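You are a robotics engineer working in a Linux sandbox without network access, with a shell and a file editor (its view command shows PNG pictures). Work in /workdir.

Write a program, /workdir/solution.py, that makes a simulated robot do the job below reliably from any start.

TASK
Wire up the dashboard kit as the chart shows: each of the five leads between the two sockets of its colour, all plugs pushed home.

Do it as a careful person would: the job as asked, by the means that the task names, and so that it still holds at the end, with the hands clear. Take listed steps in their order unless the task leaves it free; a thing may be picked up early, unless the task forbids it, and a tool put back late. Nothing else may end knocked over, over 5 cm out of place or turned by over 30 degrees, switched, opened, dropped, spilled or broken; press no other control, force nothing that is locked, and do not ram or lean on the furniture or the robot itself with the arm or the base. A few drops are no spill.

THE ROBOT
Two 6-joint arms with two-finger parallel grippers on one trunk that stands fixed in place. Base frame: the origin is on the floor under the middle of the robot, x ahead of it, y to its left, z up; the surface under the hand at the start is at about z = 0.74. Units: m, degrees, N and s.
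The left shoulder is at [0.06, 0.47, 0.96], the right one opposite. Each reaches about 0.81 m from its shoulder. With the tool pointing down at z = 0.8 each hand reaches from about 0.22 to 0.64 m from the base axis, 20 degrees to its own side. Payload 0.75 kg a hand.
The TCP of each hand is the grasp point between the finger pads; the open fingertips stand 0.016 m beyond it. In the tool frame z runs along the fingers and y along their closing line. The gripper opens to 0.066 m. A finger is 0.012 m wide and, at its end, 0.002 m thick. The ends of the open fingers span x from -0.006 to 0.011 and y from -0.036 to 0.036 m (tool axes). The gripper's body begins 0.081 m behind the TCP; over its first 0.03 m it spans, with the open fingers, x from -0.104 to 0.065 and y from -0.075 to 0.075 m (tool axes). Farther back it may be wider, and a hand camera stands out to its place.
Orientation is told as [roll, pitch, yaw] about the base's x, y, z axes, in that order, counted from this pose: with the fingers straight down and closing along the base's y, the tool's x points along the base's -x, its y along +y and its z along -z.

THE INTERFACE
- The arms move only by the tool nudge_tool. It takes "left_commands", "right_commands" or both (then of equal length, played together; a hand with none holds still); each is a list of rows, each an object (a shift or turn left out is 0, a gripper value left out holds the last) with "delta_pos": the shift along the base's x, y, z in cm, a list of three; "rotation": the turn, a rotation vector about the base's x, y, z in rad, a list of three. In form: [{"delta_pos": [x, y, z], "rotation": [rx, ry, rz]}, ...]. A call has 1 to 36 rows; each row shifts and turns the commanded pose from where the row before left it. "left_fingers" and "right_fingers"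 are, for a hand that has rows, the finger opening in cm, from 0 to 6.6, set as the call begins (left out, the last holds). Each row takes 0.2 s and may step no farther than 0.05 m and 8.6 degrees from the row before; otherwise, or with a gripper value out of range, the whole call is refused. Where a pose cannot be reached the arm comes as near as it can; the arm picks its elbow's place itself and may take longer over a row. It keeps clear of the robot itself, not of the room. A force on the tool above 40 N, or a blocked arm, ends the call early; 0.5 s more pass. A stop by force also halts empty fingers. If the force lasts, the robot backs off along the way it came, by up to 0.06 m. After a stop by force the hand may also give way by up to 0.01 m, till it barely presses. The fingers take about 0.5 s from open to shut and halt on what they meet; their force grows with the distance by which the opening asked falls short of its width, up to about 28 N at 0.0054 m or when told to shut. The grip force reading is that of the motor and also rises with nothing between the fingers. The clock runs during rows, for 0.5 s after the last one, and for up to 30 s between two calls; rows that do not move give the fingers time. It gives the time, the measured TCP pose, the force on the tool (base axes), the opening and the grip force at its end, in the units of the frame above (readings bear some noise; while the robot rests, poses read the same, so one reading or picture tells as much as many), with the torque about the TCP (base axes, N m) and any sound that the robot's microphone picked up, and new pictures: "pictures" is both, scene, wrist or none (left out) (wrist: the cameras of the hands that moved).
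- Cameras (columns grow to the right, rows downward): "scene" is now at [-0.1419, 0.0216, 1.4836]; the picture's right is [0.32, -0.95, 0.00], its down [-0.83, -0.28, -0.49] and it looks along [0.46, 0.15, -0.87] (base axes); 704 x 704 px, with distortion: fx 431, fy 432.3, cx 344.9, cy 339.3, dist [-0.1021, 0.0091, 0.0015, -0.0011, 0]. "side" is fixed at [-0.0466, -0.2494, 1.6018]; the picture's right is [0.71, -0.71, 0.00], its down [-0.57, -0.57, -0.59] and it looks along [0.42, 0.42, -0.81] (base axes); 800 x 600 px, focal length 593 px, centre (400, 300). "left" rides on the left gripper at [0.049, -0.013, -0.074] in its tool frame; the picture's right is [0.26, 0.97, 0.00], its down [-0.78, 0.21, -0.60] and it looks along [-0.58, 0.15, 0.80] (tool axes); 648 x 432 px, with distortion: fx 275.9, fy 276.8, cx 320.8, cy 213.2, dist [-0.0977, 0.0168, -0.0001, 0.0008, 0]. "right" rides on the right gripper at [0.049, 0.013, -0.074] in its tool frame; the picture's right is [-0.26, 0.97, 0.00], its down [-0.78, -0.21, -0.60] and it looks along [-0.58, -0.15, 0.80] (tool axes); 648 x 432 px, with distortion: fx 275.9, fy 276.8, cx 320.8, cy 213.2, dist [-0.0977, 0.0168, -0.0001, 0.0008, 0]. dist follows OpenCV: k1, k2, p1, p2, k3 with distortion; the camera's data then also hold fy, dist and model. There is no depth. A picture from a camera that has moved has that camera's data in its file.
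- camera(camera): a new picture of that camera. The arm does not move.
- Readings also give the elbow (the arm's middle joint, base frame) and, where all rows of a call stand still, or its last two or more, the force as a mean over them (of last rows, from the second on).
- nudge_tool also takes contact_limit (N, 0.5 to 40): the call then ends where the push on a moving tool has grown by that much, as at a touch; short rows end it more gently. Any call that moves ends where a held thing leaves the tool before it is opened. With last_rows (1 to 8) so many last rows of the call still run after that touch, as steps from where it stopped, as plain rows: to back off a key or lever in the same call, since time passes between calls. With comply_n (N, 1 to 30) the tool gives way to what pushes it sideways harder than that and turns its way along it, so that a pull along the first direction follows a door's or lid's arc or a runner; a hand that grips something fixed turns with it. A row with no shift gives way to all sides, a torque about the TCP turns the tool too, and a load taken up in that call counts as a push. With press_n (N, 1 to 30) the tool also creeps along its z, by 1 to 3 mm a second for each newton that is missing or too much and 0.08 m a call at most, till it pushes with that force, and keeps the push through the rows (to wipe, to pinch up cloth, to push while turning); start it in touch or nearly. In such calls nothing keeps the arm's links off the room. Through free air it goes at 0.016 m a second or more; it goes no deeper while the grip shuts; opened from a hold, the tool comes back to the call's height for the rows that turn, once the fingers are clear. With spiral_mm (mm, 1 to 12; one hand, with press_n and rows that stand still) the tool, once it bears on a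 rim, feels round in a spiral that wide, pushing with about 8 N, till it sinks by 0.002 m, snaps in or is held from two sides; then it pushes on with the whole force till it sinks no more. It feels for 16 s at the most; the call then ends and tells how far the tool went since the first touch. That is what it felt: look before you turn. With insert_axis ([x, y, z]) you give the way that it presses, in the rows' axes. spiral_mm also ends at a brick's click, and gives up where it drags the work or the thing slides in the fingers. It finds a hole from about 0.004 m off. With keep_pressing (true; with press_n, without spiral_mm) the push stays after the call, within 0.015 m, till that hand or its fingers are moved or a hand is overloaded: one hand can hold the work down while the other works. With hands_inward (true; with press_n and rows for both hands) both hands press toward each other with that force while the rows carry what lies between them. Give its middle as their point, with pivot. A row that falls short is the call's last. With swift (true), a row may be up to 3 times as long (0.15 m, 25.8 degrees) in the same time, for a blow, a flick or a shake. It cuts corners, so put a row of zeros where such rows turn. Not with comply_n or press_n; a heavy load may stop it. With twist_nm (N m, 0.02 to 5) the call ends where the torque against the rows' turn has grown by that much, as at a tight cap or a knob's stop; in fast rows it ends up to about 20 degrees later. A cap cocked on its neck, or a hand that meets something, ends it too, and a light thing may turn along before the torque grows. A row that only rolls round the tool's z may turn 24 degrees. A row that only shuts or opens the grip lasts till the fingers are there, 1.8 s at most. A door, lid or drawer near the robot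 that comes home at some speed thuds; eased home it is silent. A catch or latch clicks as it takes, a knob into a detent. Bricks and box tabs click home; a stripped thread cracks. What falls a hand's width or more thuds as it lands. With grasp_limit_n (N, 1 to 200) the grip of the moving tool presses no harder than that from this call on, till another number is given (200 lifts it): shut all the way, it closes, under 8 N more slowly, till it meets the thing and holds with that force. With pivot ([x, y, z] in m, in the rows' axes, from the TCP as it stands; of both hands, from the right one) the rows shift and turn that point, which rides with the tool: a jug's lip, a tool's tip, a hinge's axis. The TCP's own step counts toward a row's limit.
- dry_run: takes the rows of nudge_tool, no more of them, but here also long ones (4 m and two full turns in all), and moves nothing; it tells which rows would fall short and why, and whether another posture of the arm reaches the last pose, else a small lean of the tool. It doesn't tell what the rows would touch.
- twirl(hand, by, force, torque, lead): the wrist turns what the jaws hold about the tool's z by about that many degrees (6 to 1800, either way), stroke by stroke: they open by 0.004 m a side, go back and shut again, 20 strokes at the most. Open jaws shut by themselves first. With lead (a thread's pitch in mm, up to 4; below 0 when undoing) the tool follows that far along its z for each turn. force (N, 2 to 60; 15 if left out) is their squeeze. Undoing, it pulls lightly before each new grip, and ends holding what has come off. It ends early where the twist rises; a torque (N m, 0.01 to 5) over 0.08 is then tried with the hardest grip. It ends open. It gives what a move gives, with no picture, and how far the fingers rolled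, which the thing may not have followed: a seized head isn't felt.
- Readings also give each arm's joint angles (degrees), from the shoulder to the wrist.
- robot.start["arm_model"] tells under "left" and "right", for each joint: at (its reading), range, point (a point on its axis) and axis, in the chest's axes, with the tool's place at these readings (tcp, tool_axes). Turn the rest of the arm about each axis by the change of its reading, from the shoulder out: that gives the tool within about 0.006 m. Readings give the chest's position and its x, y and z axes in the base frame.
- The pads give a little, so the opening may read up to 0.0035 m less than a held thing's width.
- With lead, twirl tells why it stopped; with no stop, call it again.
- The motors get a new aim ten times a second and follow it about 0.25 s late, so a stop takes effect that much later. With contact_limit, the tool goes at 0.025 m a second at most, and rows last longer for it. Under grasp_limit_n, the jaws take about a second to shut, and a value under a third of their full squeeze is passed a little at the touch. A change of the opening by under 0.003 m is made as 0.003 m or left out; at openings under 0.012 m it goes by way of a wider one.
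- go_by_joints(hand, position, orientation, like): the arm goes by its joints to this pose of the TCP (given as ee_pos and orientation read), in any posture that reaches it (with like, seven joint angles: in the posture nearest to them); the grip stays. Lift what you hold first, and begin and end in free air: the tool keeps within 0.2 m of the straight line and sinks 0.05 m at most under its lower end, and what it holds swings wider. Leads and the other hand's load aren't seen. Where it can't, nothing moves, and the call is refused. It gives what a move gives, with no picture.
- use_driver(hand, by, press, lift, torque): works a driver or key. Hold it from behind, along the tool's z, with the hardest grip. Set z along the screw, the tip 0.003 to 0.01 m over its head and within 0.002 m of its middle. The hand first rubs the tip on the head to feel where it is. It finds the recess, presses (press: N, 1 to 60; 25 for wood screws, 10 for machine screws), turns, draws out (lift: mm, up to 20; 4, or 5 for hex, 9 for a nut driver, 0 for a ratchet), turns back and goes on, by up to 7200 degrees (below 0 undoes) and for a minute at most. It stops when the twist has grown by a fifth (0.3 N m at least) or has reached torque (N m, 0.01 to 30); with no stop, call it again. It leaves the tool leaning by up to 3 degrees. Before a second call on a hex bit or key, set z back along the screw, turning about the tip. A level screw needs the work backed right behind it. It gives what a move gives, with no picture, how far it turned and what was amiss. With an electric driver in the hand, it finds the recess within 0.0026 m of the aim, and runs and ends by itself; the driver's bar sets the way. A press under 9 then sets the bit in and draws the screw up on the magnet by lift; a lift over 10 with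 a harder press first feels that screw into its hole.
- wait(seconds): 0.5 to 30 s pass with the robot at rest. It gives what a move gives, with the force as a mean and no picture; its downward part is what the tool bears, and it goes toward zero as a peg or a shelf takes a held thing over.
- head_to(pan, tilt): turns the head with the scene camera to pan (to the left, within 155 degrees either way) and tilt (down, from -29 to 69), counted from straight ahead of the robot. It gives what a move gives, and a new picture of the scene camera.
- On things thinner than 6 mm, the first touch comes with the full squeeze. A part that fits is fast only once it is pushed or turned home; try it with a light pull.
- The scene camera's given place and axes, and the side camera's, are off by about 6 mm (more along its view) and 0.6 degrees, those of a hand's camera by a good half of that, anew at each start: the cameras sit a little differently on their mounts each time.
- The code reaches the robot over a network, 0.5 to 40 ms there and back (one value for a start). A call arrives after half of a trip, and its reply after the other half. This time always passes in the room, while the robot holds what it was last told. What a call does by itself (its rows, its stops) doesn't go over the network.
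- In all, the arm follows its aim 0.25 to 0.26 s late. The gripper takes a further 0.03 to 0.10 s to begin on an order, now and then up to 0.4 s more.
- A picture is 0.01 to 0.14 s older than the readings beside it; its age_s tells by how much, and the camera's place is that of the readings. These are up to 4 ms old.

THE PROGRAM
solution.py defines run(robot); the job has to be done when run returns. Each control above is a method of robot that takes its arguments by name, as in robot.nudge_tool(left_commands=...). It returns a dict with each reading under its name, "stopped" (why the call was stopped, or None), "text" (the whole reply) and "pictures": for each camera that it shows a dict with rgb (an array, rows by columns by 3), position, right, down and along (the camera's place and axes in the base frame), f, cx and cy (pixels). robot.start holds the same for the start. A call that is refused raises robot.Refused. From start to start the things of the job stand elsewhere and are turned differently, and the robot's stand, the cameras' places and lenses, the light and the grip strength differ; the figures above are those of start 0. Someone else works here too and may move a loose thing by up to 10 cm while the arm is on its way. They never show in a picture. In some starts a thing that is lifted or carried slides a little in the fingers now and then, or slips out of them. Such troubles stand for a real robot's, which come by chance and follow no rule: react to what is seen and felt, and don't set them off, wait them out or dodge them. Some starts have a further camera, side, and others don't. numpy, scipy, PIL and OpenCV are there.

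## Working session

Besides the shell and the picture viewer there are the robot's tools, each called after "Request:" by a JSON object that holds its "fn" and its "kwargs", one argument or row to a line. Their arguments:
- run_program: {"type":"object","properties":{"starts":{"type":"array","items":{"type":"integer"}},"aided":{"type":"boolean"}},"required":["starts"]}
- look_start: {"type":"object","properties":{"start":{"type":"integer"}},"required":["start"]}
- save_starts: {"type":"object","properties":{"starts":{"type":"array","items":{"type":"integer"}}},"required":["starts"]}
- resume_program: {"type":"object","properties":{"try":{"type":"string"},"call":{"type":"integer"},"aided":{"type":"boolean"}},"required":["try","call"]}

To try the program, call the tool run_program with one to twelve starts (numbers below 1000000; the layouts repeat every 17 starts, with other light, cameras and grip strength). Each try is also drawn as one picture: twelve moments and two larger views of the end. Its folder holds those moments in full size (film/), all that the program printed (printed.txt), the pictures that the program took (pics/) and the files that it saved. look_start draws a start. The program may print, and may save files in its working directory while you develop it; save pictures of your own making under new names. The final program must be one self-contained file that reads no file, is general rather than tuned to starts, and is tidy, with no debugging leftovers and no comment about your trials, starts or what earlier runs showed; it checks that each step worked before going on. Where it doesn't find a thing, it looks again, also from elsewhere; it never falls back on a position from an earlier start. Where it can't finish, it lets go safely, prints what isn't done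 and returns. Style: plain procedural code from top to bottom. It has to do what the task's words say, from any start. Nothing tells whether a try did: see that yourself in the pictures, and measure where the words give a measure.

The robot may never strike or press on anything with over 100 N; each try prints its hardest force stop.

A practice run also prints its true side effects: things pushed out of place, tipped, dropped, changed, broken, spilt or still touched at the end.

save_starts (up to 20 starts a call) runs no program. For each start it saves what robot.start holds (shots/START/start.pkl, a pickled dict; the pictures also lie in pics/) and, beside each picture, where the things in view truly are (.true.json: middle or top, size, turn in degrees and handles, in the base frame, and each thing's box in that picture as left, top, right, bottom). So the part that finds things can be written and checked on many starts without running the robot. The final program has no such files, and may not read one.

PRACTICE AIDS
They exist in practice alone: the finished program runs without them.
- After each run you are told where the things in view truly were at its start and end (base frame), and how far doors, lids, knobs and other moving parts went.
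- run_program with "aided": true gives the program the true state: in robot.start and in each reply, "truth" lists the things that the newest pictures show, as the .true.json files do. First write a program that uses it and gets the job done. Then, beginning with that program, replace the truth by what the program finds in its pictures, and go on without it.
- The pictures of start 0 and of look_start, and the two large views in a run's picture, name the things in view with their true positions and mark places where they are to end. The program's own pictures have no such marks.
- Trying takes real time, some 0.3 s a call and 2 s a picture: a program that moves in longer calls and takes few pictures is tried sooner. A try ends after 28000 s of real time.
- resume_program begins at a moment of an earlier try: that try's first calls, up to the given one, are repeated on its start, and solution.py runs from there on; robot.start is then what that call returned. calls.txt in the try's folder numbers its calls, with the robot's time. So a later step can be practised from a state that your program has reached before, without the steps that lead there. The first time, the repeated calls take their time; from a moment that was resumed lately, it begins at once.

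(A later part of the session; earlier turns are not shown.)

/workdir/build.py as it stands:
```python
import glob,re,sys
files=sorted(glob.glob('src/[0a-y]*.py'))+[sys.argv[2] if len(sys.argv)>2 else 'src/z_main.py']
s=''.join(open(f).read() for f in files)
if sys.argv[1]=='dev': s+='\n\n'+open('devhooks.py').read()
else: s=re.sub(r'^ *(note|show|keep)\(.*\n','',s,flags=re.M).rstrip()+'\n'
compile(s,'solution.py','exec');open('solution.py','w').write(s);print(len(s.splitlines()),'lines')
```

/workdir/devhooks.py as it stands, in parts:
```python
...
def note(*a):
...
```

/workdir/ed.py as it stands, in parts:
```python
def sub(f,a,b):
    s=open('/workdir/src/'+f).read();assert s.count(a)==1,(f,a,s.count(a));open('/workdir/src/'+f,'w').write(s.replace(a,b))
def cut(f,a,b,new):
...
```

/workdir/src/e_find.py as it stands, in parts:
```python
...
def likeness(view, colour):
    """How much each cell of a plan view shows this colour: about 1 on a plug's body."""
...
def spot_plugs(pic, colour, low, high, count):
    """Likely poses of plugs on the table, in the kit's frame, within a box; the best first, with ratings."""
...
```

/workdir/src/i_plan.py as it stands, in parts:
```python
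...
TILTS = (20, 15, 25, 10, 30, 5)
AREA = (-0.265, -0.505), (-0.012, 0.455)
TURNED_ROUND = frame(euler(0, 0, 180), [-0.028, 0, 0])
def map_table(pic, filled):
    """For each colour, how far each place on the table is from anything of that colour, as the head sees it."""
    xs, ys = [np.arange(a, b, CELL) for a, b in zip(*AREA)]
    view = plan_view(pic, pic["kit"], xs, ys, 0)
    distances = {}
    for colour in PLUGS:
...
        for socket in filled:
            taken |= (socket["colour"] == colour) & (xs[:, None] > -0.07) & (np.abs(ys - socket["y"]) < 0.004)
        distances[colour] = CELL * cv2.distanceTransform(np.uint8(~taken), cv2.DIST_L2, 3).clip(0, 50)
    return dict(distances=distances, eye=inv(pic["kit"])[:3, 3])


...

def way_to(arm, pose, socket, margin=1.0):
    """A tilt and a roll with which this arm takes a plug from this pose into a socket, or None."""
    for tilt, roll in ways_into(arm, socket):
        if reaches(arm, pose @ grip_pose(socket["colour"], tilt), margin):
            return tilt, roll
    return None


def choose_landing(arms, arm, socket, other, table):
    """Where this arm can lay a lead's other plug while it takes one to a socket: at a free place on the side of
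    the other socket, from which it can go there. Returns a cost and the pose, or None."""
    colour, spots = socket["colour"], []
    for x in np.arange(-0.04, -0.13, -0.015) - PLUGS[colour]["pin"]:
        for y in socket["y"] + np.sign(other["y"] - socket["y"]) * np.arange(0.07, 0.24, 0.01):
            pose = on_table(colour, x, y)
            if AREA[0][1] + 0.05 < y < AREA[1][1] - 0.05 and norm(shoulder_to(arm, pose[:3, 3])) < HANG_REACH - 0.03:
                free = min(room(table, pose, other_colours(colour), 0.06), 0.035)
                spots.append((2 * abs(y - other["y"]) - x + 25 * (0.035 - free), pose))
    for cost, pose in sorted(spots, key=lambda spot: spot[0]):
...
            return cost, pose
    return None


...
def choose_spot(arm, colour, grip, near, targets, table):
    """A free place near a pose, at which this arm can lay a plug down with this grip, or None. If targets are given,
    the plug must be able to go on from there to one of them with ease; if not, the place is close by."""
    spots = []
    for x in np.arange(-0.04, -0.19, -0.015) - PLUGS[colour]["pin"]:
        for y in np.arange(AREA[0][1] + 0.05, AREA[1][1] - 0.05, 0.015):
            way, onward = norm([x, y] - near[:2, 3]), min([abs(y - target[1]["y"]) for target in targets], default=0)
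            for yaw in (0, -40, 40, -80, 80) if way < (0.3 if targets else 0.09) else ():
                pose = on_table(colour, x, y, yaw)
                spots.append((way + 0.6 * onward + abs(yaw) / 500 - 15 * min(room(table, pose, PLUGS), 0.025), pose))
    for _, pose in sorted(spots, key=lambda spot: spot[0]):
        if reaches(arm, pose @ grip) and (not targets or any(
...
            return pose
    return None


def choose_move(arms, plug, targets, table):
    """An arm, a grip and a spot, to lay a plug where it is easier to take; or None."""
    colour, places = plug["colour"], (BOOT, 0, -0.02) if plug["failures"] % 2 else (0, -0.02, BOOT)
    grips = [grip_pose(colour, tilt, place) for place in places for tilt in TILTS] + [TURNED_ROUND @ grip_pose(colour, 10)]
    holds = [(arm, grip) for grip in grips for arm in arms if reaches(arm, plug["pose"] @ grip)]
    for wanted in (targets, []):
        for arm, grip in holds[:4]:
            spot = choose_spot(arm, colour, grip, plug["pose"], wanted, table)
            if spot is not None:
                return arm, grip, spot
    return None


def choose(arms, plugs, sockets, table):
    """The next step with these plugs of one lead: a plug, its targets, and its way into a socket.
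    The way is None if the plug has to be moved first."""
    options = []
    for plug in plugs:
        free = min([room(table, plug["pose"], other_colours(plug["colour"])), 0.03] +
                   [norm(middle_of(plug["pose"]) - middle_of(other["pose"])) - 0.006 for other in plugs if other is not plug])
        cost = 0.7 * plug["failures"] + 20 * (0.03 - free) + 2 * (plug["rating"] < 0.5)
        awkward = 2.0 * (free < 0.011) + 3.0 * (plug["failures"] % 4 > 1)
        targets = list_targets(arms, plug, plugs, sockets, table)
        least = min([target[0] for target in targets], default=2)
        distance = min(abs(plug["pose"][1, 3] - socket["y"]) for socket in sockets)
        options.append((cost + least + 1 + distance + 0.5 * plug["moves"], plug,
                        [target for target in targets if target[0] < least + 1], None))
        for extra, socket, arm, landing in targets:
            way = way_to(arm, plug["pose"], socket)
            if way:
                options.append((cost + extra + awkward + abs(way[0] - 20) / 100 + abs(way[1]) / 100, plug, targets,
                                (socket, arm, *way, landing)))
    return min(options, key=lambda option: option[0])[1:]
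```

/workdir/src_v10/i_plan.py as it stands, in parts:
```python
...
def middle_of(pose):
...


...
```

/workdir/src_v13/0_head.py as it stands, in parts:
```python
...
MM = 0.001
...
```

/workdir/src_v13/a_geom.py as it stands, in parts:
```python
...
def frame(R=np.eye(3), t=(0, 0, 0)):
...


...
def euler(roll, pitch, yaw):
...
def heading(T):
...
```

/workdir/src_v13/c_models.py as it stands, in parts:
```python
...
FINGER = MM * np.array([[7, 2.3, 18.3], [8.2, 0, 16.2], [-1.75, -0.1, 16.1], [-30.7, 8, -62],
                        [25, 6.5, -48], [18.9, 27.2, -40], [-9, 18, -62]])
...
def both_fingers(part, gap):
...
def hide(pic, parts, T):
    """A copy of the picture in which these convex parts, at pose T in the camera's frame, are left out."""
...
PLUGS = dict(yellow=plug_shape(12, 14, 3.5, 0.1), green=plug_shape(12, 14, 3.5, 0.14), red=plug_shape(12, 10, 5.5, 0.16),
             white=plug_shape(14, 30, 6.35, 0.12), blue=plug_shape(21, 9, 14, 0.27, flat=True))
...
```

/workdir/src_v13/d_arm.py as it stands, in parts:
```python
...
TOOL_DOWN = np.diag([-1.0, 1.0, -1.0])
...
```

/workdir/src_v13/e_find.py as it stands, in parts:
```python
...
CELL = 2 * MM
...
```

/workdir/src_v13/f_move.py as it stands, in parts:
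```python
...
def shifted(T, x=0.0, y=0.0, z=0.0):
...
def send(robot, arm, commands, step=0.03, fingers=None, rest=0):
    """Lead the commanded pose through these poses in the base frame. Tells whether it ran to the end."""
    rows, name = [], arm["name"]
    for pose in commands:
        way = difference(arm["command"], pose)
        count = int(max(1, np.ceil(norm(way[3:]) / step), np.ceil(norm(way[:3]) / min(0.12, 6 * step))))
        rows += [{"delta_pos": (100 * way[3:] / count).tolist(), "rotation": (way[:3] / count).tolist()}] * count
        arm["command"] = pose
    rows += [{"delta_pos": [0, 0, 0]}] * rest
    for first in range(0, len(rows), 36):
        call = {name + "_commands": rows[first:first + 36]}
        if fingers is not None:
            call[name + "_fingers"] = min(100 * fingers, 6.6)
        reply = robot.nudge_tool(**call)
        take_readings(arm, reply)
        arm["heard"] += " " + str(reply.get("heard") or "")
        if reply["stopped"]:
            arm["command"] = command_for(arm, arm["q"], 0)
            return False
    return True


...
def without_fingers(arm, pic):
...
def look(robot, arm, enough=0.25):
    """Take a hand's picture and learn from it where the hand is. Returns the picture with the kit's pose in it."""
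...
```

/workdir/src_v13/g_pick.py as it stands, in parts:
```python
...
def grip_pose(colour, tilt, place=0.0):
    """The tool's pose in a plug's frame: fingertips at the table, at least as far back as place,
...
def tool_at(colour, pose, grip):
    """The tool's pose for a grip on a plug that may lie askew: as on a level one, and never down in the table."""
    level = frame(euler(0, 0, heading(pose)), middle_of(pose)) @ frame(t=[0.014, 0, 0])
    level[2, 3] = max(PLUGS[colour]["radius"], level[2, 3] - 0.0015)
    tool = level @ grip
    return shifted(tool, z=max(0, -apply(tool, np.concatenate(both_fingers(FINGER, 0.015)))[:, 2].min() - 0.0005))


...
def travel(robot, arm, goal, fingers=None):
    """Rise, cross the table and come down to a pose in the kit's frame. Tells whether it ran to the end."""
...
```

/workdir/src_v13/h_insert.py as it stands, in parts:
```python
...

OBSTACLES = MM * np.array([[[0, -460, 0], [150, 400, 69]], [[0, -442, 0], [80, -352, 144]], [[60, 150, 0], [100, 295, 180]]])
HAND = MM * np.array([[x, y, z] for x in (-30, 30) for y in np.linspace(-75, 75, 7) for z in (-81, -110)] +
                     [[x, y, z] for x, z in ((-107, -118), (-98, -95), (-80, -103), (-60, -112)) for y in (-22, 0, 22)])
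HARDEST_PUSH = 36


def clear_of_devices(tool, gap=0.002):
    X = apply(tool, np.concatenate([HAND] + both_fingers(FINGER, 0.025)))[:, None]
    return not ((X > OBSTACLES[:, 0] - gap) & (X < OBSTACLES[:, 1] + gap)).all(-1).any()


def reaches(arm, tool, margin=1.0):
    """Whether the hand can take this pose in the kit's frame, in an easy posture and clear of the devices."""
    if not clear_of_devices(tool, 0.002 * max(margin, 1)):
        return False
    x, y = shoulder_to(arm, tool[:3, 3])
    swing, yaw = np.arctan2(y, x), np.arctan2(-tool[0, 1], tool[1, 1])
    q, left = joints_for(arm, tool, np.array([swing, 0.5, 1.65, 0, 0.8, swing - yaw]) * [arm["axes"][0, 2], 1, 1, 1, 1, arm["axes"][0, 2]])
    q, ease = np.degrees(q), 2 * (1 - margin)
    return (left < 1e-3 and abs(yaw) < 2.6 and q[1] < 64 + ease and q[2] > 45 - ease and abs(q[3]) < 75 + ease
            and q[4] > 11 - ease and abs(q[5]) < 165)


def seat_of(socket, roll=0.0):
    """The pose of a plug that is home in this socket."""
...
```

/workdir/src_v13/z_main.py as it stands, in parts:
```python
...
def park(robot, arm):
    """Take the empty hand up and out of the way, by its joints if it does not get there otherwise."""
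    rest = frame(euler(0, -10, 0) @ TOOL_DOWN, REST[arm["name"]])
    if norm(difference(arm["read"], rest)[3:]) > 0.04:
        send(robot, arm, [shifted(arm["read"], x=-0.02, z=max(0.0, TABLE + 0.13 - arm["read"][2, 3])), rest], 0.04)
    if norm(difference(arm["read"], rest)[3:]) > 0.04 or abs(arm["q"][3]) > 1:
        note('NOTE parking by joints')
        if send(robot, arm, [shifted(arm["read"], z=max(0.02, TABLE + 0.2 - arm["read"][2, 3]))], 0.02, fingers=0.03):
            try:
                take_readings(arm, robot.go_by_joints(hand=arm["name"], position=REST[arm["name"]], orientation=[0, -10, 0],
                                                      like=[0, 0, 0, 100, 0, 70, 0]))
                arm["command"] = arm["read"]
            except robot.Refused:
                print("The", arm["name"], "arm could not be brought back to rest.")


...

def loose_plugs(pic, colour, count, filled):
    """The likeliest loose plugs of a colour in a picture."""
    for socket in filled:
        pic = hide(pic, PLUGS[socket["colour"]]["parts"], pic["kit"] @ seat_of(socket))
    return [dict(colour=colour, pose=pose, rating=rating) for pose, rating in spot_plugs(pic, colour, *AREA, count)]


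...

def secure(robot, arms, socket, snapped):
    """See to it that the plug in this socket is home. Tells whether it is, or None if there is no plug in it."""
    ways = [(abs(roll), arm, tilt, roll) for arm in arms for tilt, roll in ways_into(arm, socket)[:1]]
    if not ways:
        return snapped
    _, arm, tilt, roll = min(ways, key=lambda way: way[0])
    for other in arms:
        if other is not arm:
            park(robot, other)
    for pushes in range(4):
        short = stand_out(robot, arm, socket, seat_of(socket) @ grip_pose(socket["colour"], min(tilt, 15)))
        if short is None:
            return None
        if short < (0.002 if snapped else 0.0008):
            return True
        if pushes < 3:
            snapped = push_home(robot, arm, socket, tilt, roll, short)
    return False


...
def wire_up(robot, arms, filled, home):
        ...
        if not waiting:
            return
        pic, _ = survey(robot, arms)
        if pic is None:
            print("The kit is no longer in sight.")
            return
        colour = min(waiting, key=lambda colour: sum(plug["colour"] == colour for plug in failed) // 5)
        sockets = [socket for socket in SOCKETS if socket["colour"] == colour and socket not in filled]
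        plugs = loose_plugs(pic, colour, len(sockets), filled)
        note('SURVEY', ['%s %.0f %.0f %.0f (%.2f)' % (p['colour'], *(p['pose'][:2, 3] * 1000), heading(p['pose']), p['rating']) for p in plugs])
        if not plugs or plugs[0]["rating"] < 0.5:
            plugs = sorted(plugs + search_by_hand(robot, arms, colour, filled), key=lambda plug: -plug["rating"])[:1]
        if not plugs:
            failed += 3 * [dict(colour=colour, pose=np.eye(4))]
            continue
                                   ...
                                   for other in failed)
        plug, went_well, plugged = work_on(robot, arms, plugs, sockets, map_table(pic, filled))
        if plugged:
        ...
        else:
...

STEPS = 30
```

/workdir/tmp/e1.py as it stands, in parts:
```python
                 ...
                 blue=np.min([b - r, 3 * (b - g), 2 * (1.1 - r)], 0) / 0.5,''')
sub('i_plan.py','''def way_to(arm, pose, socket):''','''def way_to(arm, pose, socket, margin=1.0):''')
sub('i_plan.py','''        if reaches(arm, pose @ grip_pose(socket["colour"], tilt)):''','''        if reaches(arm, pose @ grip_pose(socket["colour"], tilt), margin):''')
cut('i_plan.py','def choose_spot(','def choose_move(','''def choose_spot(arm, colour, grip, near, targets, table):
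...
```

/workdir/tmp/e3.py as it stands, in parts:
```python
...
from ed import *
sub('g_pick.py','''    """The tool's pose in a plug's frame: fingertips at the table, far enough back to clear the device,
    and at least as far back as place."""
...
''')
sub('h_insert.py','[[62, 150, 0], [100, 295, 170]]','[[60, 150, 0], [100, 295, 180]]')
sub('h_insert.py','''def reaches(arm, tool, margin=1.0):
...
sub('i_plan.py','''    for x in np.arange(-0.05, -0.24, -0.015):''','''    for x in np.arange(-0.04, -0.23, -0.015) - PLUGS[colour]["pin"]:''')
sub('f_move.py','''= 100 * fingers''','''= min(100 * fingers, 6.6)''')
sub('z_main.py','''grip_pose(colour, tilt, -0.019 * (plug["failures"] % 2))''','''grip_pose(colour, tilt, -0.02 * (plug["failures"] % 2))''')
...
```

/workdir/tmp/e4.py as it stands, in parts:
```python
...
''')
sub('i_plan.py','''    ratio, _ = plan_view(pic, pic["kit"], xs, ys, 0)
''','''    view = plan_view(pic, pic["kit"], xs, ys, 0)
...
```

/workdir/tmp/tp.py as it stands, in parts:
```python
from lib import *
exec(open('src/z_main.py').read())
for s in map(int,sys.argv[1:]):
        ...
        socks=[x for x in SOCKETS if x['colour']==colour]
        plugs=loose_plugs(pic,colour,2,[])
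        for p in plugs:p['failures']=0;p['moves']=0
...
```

```bash
cd /workdir && cat > tmp/e8.py <<'EOF'
import sys;sys.path.insert(0,'/workdir')
from ed import *
sub('f_move.py','''        if reply["stopped"]:
''','''        if reply["stopped"] or "out of reach" in reply["text"]:
''')
cut('h_insert.py','OBSTACLES =','HARDEST_PUSH','''DEVICES = [[[0, -460, 0], [150, 400, 69]], [[0, -442, 0], [80, -352, 144]], [[60, 150, 0], [100, 295, 180]]]
WALL = [[-600, 490, -100], [600, 900, 900]]
OBSTACLES = MM * np.array(DEVICES + [WALL])
HAND = MM * np.array([[x, y, z] for x in (-30, 30) for y in np.linspace(-75, 75, 7) for z in (-81, -110)] +
                     [[x, y, z] for x, z in ((-107, -118), (-98, -95), (-80, -103), (-60, -112)) for y in (-22, 0, 22)] +
                     [[x, y, z] for x, z in ((70, -70), (70, -110), (40, -220), (-40, -220)) for y in (-35, 35)])
''')
s=open('/workdir/src/h_insert.py').read().replace('clear_of_devices','is_clear').replace('in an easy posture and clear of the devices','in an easy posture and clear of the obstacles').replace('q[2] > 45 - ease and','45 - ease < q[2] < 143 and');open('/workdir/src/h_insert.py','w').write(s)
sub('i_plan.py','''2 * (plug["rating"] < 0.5)''','''2 * (plug["rating"] < 0.7 * max(other["rating"] for other in plugs))''')
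sub('z_main.py','''                arm["command"] = arm["read"]
''','''                arm.update(command=arm["read"], sag=np.zeros(6))
''')
cut('z_main.py','def loose_plugs(','def secure(','''def loose_plugs(pic, colour, filled, failed):
    """What looks like loose plugs of a colour in a picture. Each failure at a place lowers the rating there."""
    for socket in filled:
        pic = hide(pic, PLUGS[socket["colour"]]["parts"], pic["kit"] @ seat_of(socket))
    plugs = []
    for pose, rating in spot_plugs(pic, colour, *AREA, 5):
        failures = sum(other["colour"] == colour and norm(middle_of(other["pose"]) - middle_of(pose)) < 0.015 for other in failed)
        plugs.append(dict(colour=colour, pose=pose, rating=rating - 0.1 * failures, failures=failures))
    return plugs


def find_plugs(robot, arms, pic, colour, count, filled, failed):
    """The likeliest loose plugs of a colour. Where the head's picture shows none clearly, the hands look as well."""
    found = loose_plugs(pic, colour, filled, failed)
    for arm in arms:
        side = 1 if arm["name"] == "left" else -1
        for y in (0.08, 0.3, 0.52) if side > 0 else (0.08, 0.22):
            if not any(plug["rating"] > 0.75 for plug in found):
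                note('NOTE search by hand', colour, [(p['pose'][:2, 3] * 1000, round(p['rating'], 2)) for p in found])
                travel(robot, arm, frame(TOOL_DOWN, [-0.15, arm["base"][1, 3] + side * y, 0.18]), 0.06)
                found += loose_plugs(without_fingers(arm, look(robot, arm)), colour, filled, failed)
        park(robot, arm)
    plugs = []
    for plug in sorted(found, key=lambda plug: -plug["rating"]):
        if all(norm(middle_of(plug["pose"]) - middle_of(other["pose"])) > 0.01 for other in plugs):
            plugs.append(plug)
    return plugs[:count]


''')
cut('z_main.py','''        plugs = loose_plugs(pic, colour, len(sockets), filled)''','''        plug, went_well, plugged =''','''        plugs = find_plugs(robot, arms, pic, colour, len(sockets), filled, failed)
        note('SURVEY', ['%s %.0f %.0f %.0f (%.2f)' % (p['colour'], *(p['pose'][:2, 3] * 1000), heading(p['pose']), p['rating']) for p in plugs])
        if not plugs:
            failed += 3 * [dict(colour=colour, pose=np.eye(4))]
            continue
        for plug in plugs:
            plug["moves"] = moved.count((colour, len(sockets)))
''')
EOF
python tmp/e8.py; sed -i 's/loose_plugs(pic,colour,2,\[\])/loose_plugs(pic,colour,[],[])[:2]/' tmp/tp.py; (./py tmp/tp.py 0 1 2 3 4 5 6 7 8 > tmp/a.txt &  ./py tmp/tp.py 9 10 11 12 13 14 15 16 > tmp/b.txt; wait); cat tmp/a.txt tmp/b.txt
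```

```text
0 r(-280)>R-80,-230,0 r0L20[-50,-170] r-137L20 w-292R25[-70,-402] w-397R20 g-47L20[-129,-227] g-232R20 b93L15 b(348)>L-49,295,0 b193L15 y353L20[-54,253] y253L15 6s
1 r0L20[-50,-170] r-137L20 w-292R20[-70,-402] w-397R20 g-47L20[-129,-227] g-232R20 b93L20 b(352)>L-49,310,0 b193L15 y353L20[-54,253] y253L15 4s
2 r(-326)>R-140,-260,0 r0L20[-50,-140] r-137L20 w-292R20[-70,-402] w-397R20 g-47L20[-129,-227] g-232R20 b93L15 b193L20 y353L20[-54,253] y253L15 7s
3 r(-272)>R-95,-200,0 r0L20[-95,-180] r-137L20 w-292R20[-70,-402] w-397R20 g-47L20[-129,-227] g-232R20 b93L20 b(340)>L-49,295,0 b193L15 y353L20[-54,253] y253L15 5s
4 r(-310)>R-110,-215,0 r0L20[-95,-200] r-137L20 w-292R20[-70,-402] w-397R20 g-47L20[-129,-227] g-232R20 b93L15 b193L15 y353L20[-54,253] y253L15 5s
5 r(-326)>R-80,-185,0 r0L20[-50,-120] r-137L20 w-292R20[-70,-402] w-397R20 g-47L20[-129,-227] g-232R20 b93L10 b(350)>L-49,325,40 b193L20 y353L20[-54,253] y253L15 7s
6 r(-326)>R-95,-245,0 r0L20[-50,-150] r-137L20 w-292R20[-70,-402] w-397R20 g-47L20[-129,-227] g-232R20 b93L10 b(355)>L-49,310,0 b193L15 y353L20[-54,253] y253L15 8s
7 r(-316)>R-110,-245,0 r-137L20[-50,-27] r0L20 w-292R20[-70,-402] w-397R20 g-47L20[-129,-227] g-232R20 b93L10 b193L15 y353L20[-54,253] y253L15 4s
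8 r(-283)>R-50,-185,0 r-137L20[-50,-7] r0L20 w-292R20[-70,-402] w-397R20 g-47L20[-129,-227] g-232R20 b93L15 b193L20 y353L20[-54,253] y253L15 4s
9 r(-366)>R-95,-245,0 r-137L20[-50,-7] r0L20 w-292R20[-70,-402] w-397R20 g-47L20[-129,-227] g-232R20 b93L15 b193L15 y353L20[-54,253] y253L15 6s
10 r(-322)>R-95,-215,0 r-137L20[-50,-47] r0L20 w-292R20[-70,-402] w-397R20 g-47L20[-129,-227] g-232R20 b93L20 b193L20 y353L20[-54,253] y253L15 5s
11 r(-320)>R-80,-230,0 r-137L20[-50,-47] r0L20 w-292R20[-70,-402] w-397R20 g-47L20[-129,-227] g-232R20 b93L15 NOMOVE y353L20[-54,253] y253L15 5s
12 r(-345)>R-95,-200,0 r-137L20[-50,-47] r0L20 w-292R20[-70,-402] w-397R20 g-47L20[-129,-227] g-232R20 b93L20 b193L20 y353L15[-54,253] y253L15 10s
13 r(-301)>R-50,-200,0 r0L20[-50,-170] r-137L20 w-292R20[-70,-402] w-397R20 g-47L20[-129,-227] g-232R20 b93L15 b193L20 y353L20[-54,253] y253L15 5s
14 r(-276)>R-125,-200,0 r-137L20[-50,-17] r0L20 w-292R20[-70,-402] w-397R20 g-47L20[-129,-227] g-232R20 b93L10 b193L20 y353L20[-54,253] y253L15 4s
15 r(-343)>R-50,-215,0 r-137L20[-50,3] r0L20 w-292R20[-70,-402] w-397R20 g-47L20[-129,-227] g-232R20 b93L15 b(368)>L-49,325,0 b193L15 y353L20[-54,253] y253L15 6s
16 r(-343)>R-65,-200,0 r-137L20[-95,3] r0L20 w-292R20[-70,-402] w-397R20 g-47L20[-129,-227] g-232R20 b93L10 b193L15 y353L20[-54,253] y253L15 8s
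```

```bash
cd /workdir && for r in 102 104 106; do grep -h "MOVE\|SURVEY\|PLUG" runs/013_start$r/out.txt | grep -A2 -B1 MOVE | cut -c1-130; echo; done; ./py sv.py runs/013_start102
```

```text
 14 SURVEY ['red -83 -377 -20 (1.15)', 'red -55 -281 -20 (1.10)']
 14 MOVE red [ -54.8 -280.8] [ -80. -230.] right 0.0 2
 33 SURVEY ['red -76 -232 0 (1.20)', 'red -83 -377 -20 (1.16)']
 33 PLUG red [ -76. -232.] 0.0 left 20 0 [ -50. -180.]
--
129 SURVEY ['white -124 -46 -10 (1.62)', 'white -141 -149 -20 (1.51)']
129 MOVE white [-140.8 -148.8] [-145. -185.] left 0.0 2
148 SURVEY ['white -122 -42 0 (1.52)', 'white -140 -186 -10 (1.45)']
148 PLUG white [-140.2 -186.4] -0.292 right 20 0 [ -70. -402.]
--
285 SURVEY ['green -111 -213 -40 (1.29)']
285 MOVE green [-111.3 -213. ] [-144. -230.] right 0.0 2
300 SURVEY ['green -143 -249 -50 (1.37)']
300 MOVE green [-143.  -248.7] [-174. -260.] right 0.0 2
315 SURVEY ['green -173 -281 -50 (1.39)']
315 PLUG green [-173.  -280.7] -0.232 right 20 0 None
--
423 SURVEY ['yellow -73 191 20 (1.47)', 'yellow -43 95 20 (1.24)']
423 MOVE yellow [-72.8 190.8] [-69. 145.] left 0.0 2
442 SURVEY ['yellow -64 146 0 (1.44)', 'yellow -43 95 20 (1.23)']
442 PLUG yellow [-64. 146.] 0.353 left 20 0 [-54. 253.]

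 14 SURVEY ['red -118 -325 30 (1.06)', 'red -62 -409 30 (1.02)']
 14 MOVE red [-117.9 -325. ] [-125. -245.] right 0.0 2
 29 SURVEY ['red -60 -414 0 (1.11)', 'red -123 -237 20 (1.09)']
 29 MOVE red [-122.8 -237.2] [-155. -215.] right 0.0 2
 44 SURVEY ['red -60 -416 -10 (1.10)', 'red -150 -207 30 (1.04)']
 44 PLUG red [-149.9 -207. ] 0.0 left 20 0 [ -80. -140.]

 14 SURVEY ['red -108 -311 30 (1.05)', 'red -56 -397 30 (1.04)']
 14 MOVE red [-107.9 -311. ] [-110. -215.] right 0.0 2
 31 SURVEY ['red -52 -404 -10 (1.15)', 'red -102 -214 10 (1.08)']
 31 PLUG red [-102.2 -213.6] 0.0 left 20 0 [ -95. -200.]
--
374 SURVEY ['yellow -107 -25 -20 (1.05)', 'yellow -208 124 -10 (0.60)']
374 MOVE yellow [-208.2  123.6] [-174.  220.] left 0.0 2
389 SURVEY ['yellow -125 77 -70 (1.14)', 'yellow -127 -16 -60 (0.73)']
389 MOVE yellow [-125.2   76.8] [-84. 145.] left 0.0 2
404 SURVEY ['yellow -80 142 -10 (1.17)', 'yellow -123 -15 -50 (0.73)']
404 PLUG yellow [-80.2 141.6] 0.353 left 15 0 [-54. 253.]
```

View /workdir/tmp/k.png

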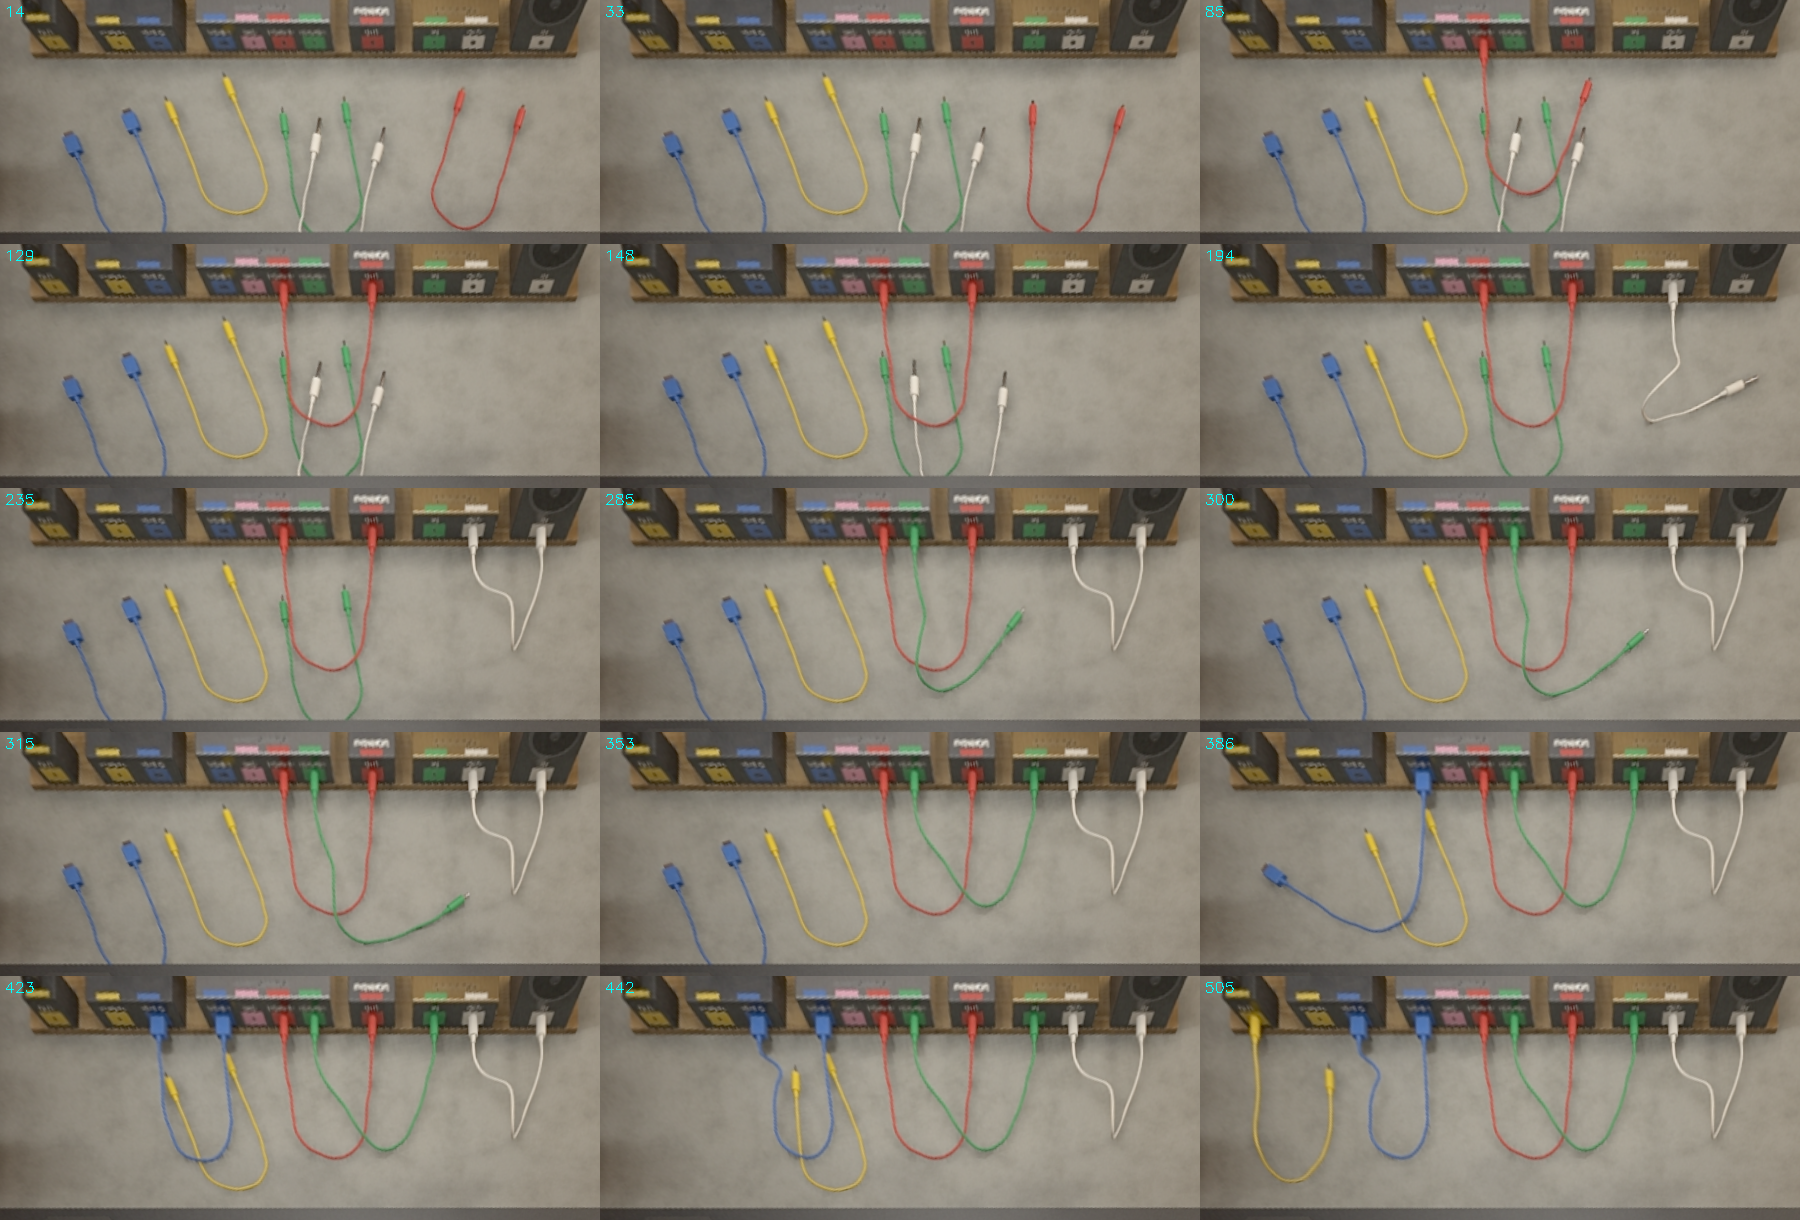

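```bash
cd /workdir && ./py sv.py runs/013_start106 330 450 && cp tmp/k.png tmp/k2.png; awk '$1>=374 && $1<=404' runs/013_start106/out.txt | grep -v "kit \|  go \|run_up" | cut -c1-130
```

```text
374 SURVEY ['yellow -107 -25 -20 (1.05)', 'yellow -208 124 -10 (0.60)']
374 MOVE yellow [-208.2  123.6] [-174.  220.] left 0.0 2
376   on table 0.20 [ -0.   -0.4   4.7 -13.7  -0.2  -0.9] 4.992954247519367
379   on table 0.31 [ 0.  -3.3 -7.5 -1.7 -4.8  1. ] 6.144316922617203
382   down [ 0.1  0.4 -0.1 -2.6  1.8 -1. ] [-0.5  1.2  2.3]
383   closed 0.0029 [ 0.  13.6  0.  -9.8  0.  -5.1]
387 RESULT True
389 SURVEY ['yellow -125 77 -70 (1.14)', 'yellow -127 -16 -60 (0.73)']
389 MOVE yellow [-125.2   76.8] [-84. 145.] left 0.0 2
391   on table 0.68 [-0.1  0.9  2.5  2.  -1.4 -2.1] 4.087625341983086
394   on table 0.68 [-0.   1.1 -0.3 -0.2 -0.1  1. ] 5.399441990114807
397   down [ 0.2  0.3 -0.1 -1.8  0.4 -1. ] [-1.   2.8  5.1]
398   closed 0.0106 [ 0.  -2.   0.  -0.   0.   0.7]
402 RESULT True
404 SURVEY ['yellow -80 142 -10 (1.17)', 'yellow -123 -15 -50 (0.73)']
404 PLUG yellow [-80.2 141.6] 0.353 left 15 0 [-54. 253.]
```

View /workdir/tmp/k2.png

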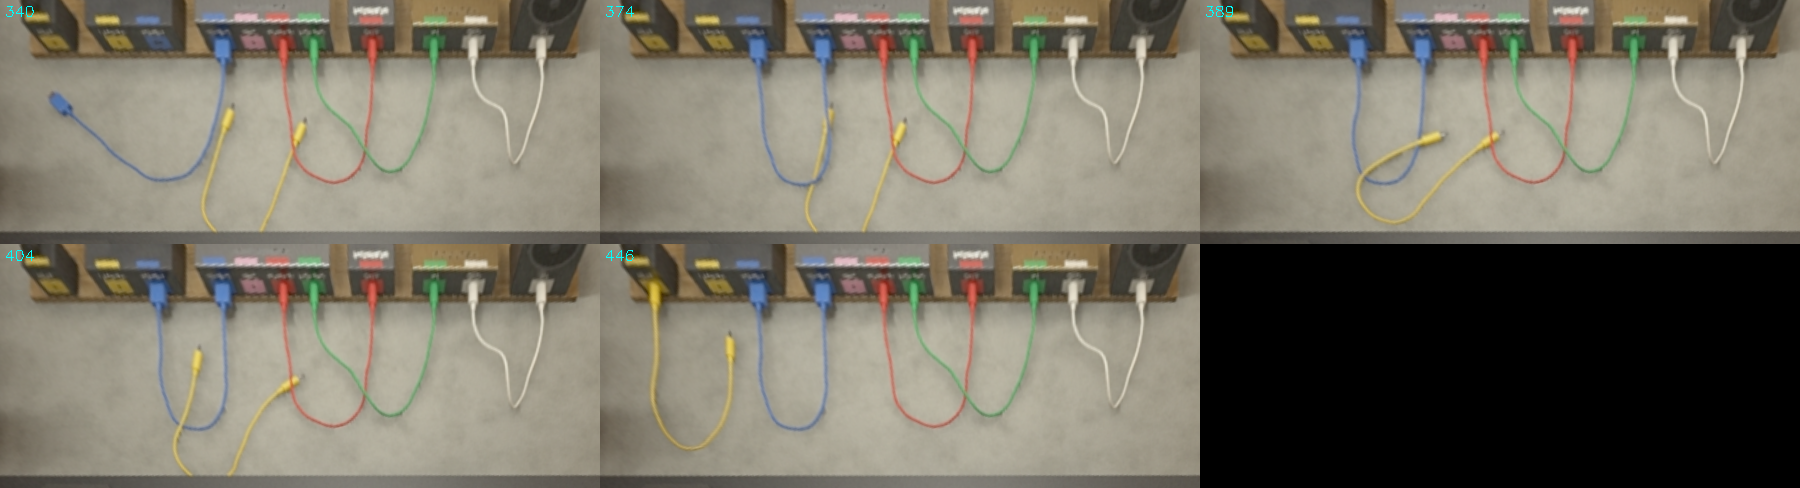

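```bash
cd /workdir && cat > tmp/e9.py <<'EOF'
import sys;sys.path.insert(0,'/workdir')
from ed import *
sub('h_insert.py','WALL = [[-600, 490, -100]','WALL = [[-600, 494, -100]')
sub('i_plan.py','''        taken = (likeness(view, colour) > 0.35) & (xs[:, None] < -0.025)
''','''        _, blobs, sizes, _ = cv2.connectedComponentsWithStats(np.uint8((likeness(view, colour) > 0.35) & (xs[:, None] < -0.025)))
        taken = (blobs > 0) & (norm(sizes[:, 2:4], axis=1) * CELL > 0.022)[blobs]
''')
sub('i_plan.py','''def choose_landing(''','''def easy_from(arm, pose, socket):
    """Whether this arm can take a plug to a socket if it comes to lie somewhere near this pose."""
    return all(way_to(arm, shifted(pose, x=ahead) @ frame(euler(0, 0, yaw)), socket)
               for ahead, yaw in ((0.012, 20), (0.012, -20), (-0.015, 0)))


def choose_landing(''')
sub('i_plan.py','''        if all(any(way_to(a, shifted(pose, x=back), other) for a in arms) for back in (0.012, -0.015)):''','''        if any(easy_from(taker, pose, other) for taker in arms):''')
sub('i_plan.py','''(not targets or any(
                all(way_to(taker, shifted(pose, x=back), socket, 2) for back in (0.015, -0.012)) for _, socket, taker, _ in targets)):''','''(not targets or any(easy_from(taker, pose, socket) for _, socket, taker, _ in targets)):''')
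sub('i_plan.py','''def way_to(arm, pose, socket, margin=1.0):''','''def way_to(arm, pose, socket):''')
sub('i_plan.py','''grip_pose(socket["colour"], tilt), margin):''','''grip_pose(socket["colour"], tilt)):''')
sub('i_plan.py','''    grips = [grip_pose(colour, tilt, place) for place in places for tilt in TILTS] + [TURNED_ROUND @ grip_pose(colour, 10)]
''','''    grips = [grip_pose(colour, tilt, place) for place in places for tilt in TILTS] + [TURNED_ROUND @ grip_pose(colour, 10)]
    grips += [frame(euler(roll, 0, 0)) @ grip_pose(colour, tilt) for roll in (12, -12) for tilt in TILTS]
''')
sub('g_pick.py','''np.concatenate(both_fingers(FINGER, 0.015))''','''np.concatenate(both_fingers(FINGER, PLUGS[colour]["width"] + 0.003))''')
sub('z_main.py','''STEPS = 30''','''STEPS = 50''')
EOF
python tmp/e9.py; (./py tmp/tp.py 0 1 2 3 4 5 6 7 8 > tmp/a.txt &  ./py tmp/tp.py 9 10 11 12 13 14 15 16 > tmp/b.txt; wait); cat tmp/a.txt tmp/b.txt
```

```text
0 r(-280)>R-80,-200,0 r0L20[-50,-170] r-137L20 w-292R25[-70,-402] w-397R20 g-47L20[-129,-227] g-232R20 b93L15 b(348)>L-64,310,0 b193L15 y353L20[-54,253] y253L15 6s
1 r0L20[-50,-170] r-137L20 w-292R20[-70,-402] w-397R20 g-47L20[-129,-227] g-232R20 b93L20 b(352)>L-64,310,0 b193L15 y353L20[-54,253] y253L15 4s
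2 r(-326)>R-140,-230,0 r0L20[-50,-140] r-137L20 w-292R20[-70,-402] w-397R20 g-47L20[-129,-227] g-232R20 b93L15 b193L20 y353L20[-54,253] y253L15 10s
3 r(-272)>R-95,-200,0 r0L20[-95,-180] r-137L20 w-292R20[-70,-402] w-397R20 g-47L20[-129,-227] g-232R20 b93L20 b(340)>L-64,310,0 b193L15 y353L20[-54,253] y253L15 5s
4 r(-310)>R-110,-215,0 r0L20[-95,-200] r-137L20 w-292R20[-70,-402] w-397R20 g-47L20[-129,-227] g-232R20 b93L15 b193L15 y353L20[-54,253] y253L15 4s
5 r(-326)>R-80,-185,0 r0L20[-50,-120] r-137L20 w-292R20[-70,-402] w-397R20 g-47L20[-129,-227] g-232R20 b93L10 b193L20 y353L20[-54,253] y253L15 7s
6 r(-326)>R-80,-170,0 r0L20[-50,-150] r-137L20 w-292R20[-70,-402] w-397R20 g-47L20[-129,-227] g-232R20 b93L10 b(355)>L-64,310,0 b193L15 y353L20[-54,253] y253L15 13s
7 r(-316)>R-110,-215,0 r0L20[-50,-120] r-137L20 w-292R20[-70,-402] w-397R20 g-47L20[-129,-227] g-232R20 b93L10 b193L15 y353L20[-54,253] y253L15 5s
8 r(-283)>R-50,-185,0 r-137L20[-50,-7] r0L20 w-292R20[-70,-402] w-397R20 g-47L20[-129,-227] g-232R20 b93L15 b193L20 y353L20[-54,253] y253L15 4s
9 r(-274)>R-110,-170,0 r-137L20[-50,-7] r0L20 w-292R20[-70,-402] w-397R20 g-47L20[-129,-227] g-232R20 b93L15 b193L15 y353L20[-54,253] y253L15 6s
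10 r(-322)>R-80,-200,0 r-137L20[-50,-47] r0L20 w-292R20[-70,-402] w-397R20 g-47L20[-129,-227] g-232R20 b93L20 b193L20 y353L20[-54,253] y253L15 4s
11 r(-320)>R-80,-200,0 r-137L20[-50,-47] r0L20 w-292R20[-70,-402] w-397R20 g-47L20[-129,-227] g-232R20 b93L15 b(409)>L-49,250,0 b193L15 y353L20[-54,253] y253L15 7s
12 r(-345)>R-95,-200,0 r-137L20[-50,-47] r0L20 w-292R20[-70,-402] w-397R20 g-47L20[-129,-227] g-232R20 b93L20 b193L20 y353L15[-54,253] y253L15 10s
13 r(-301)>R-50,-185,0 r0L20[-50,-170] r-137L20 w-292R20[-70,-402] w-397R20 g-47L20[-129,-227] g-232R20 b93L15 b193L20 y353L20[-54,253] y253L15 5s
14 r(-276)>R-125,-200,0 r-137L20[-50,-17] r0L20 w-292R20[-70,-402] w-397R20 g-47L20[-129,-227] g-232R20 b93L10 b193L20 y353L20[-54,253] y253L15 4s
15 r(-343)>R-80,-200,0 r-137L20[-50,3] r0L20 w-292R20[-70,-402] w-397R20 g-47L20[-129,-227] g-232R20 b93L15 b(368)>L-64,325,0 b193L15 y353L20[-54,253] y253L15 7s
16 r(-343)>R-80,-200,0 r-137L20[-95,3] r0L20 w-292R20[-70,-402] w-397R20 g-47L20[-129,-227] g-232R20 b93L10 b193L15 y353L20[-54,253] y253L15 9s
```

```bash
cd /workdir && python build.py dev
```

```text
1372 lines
```

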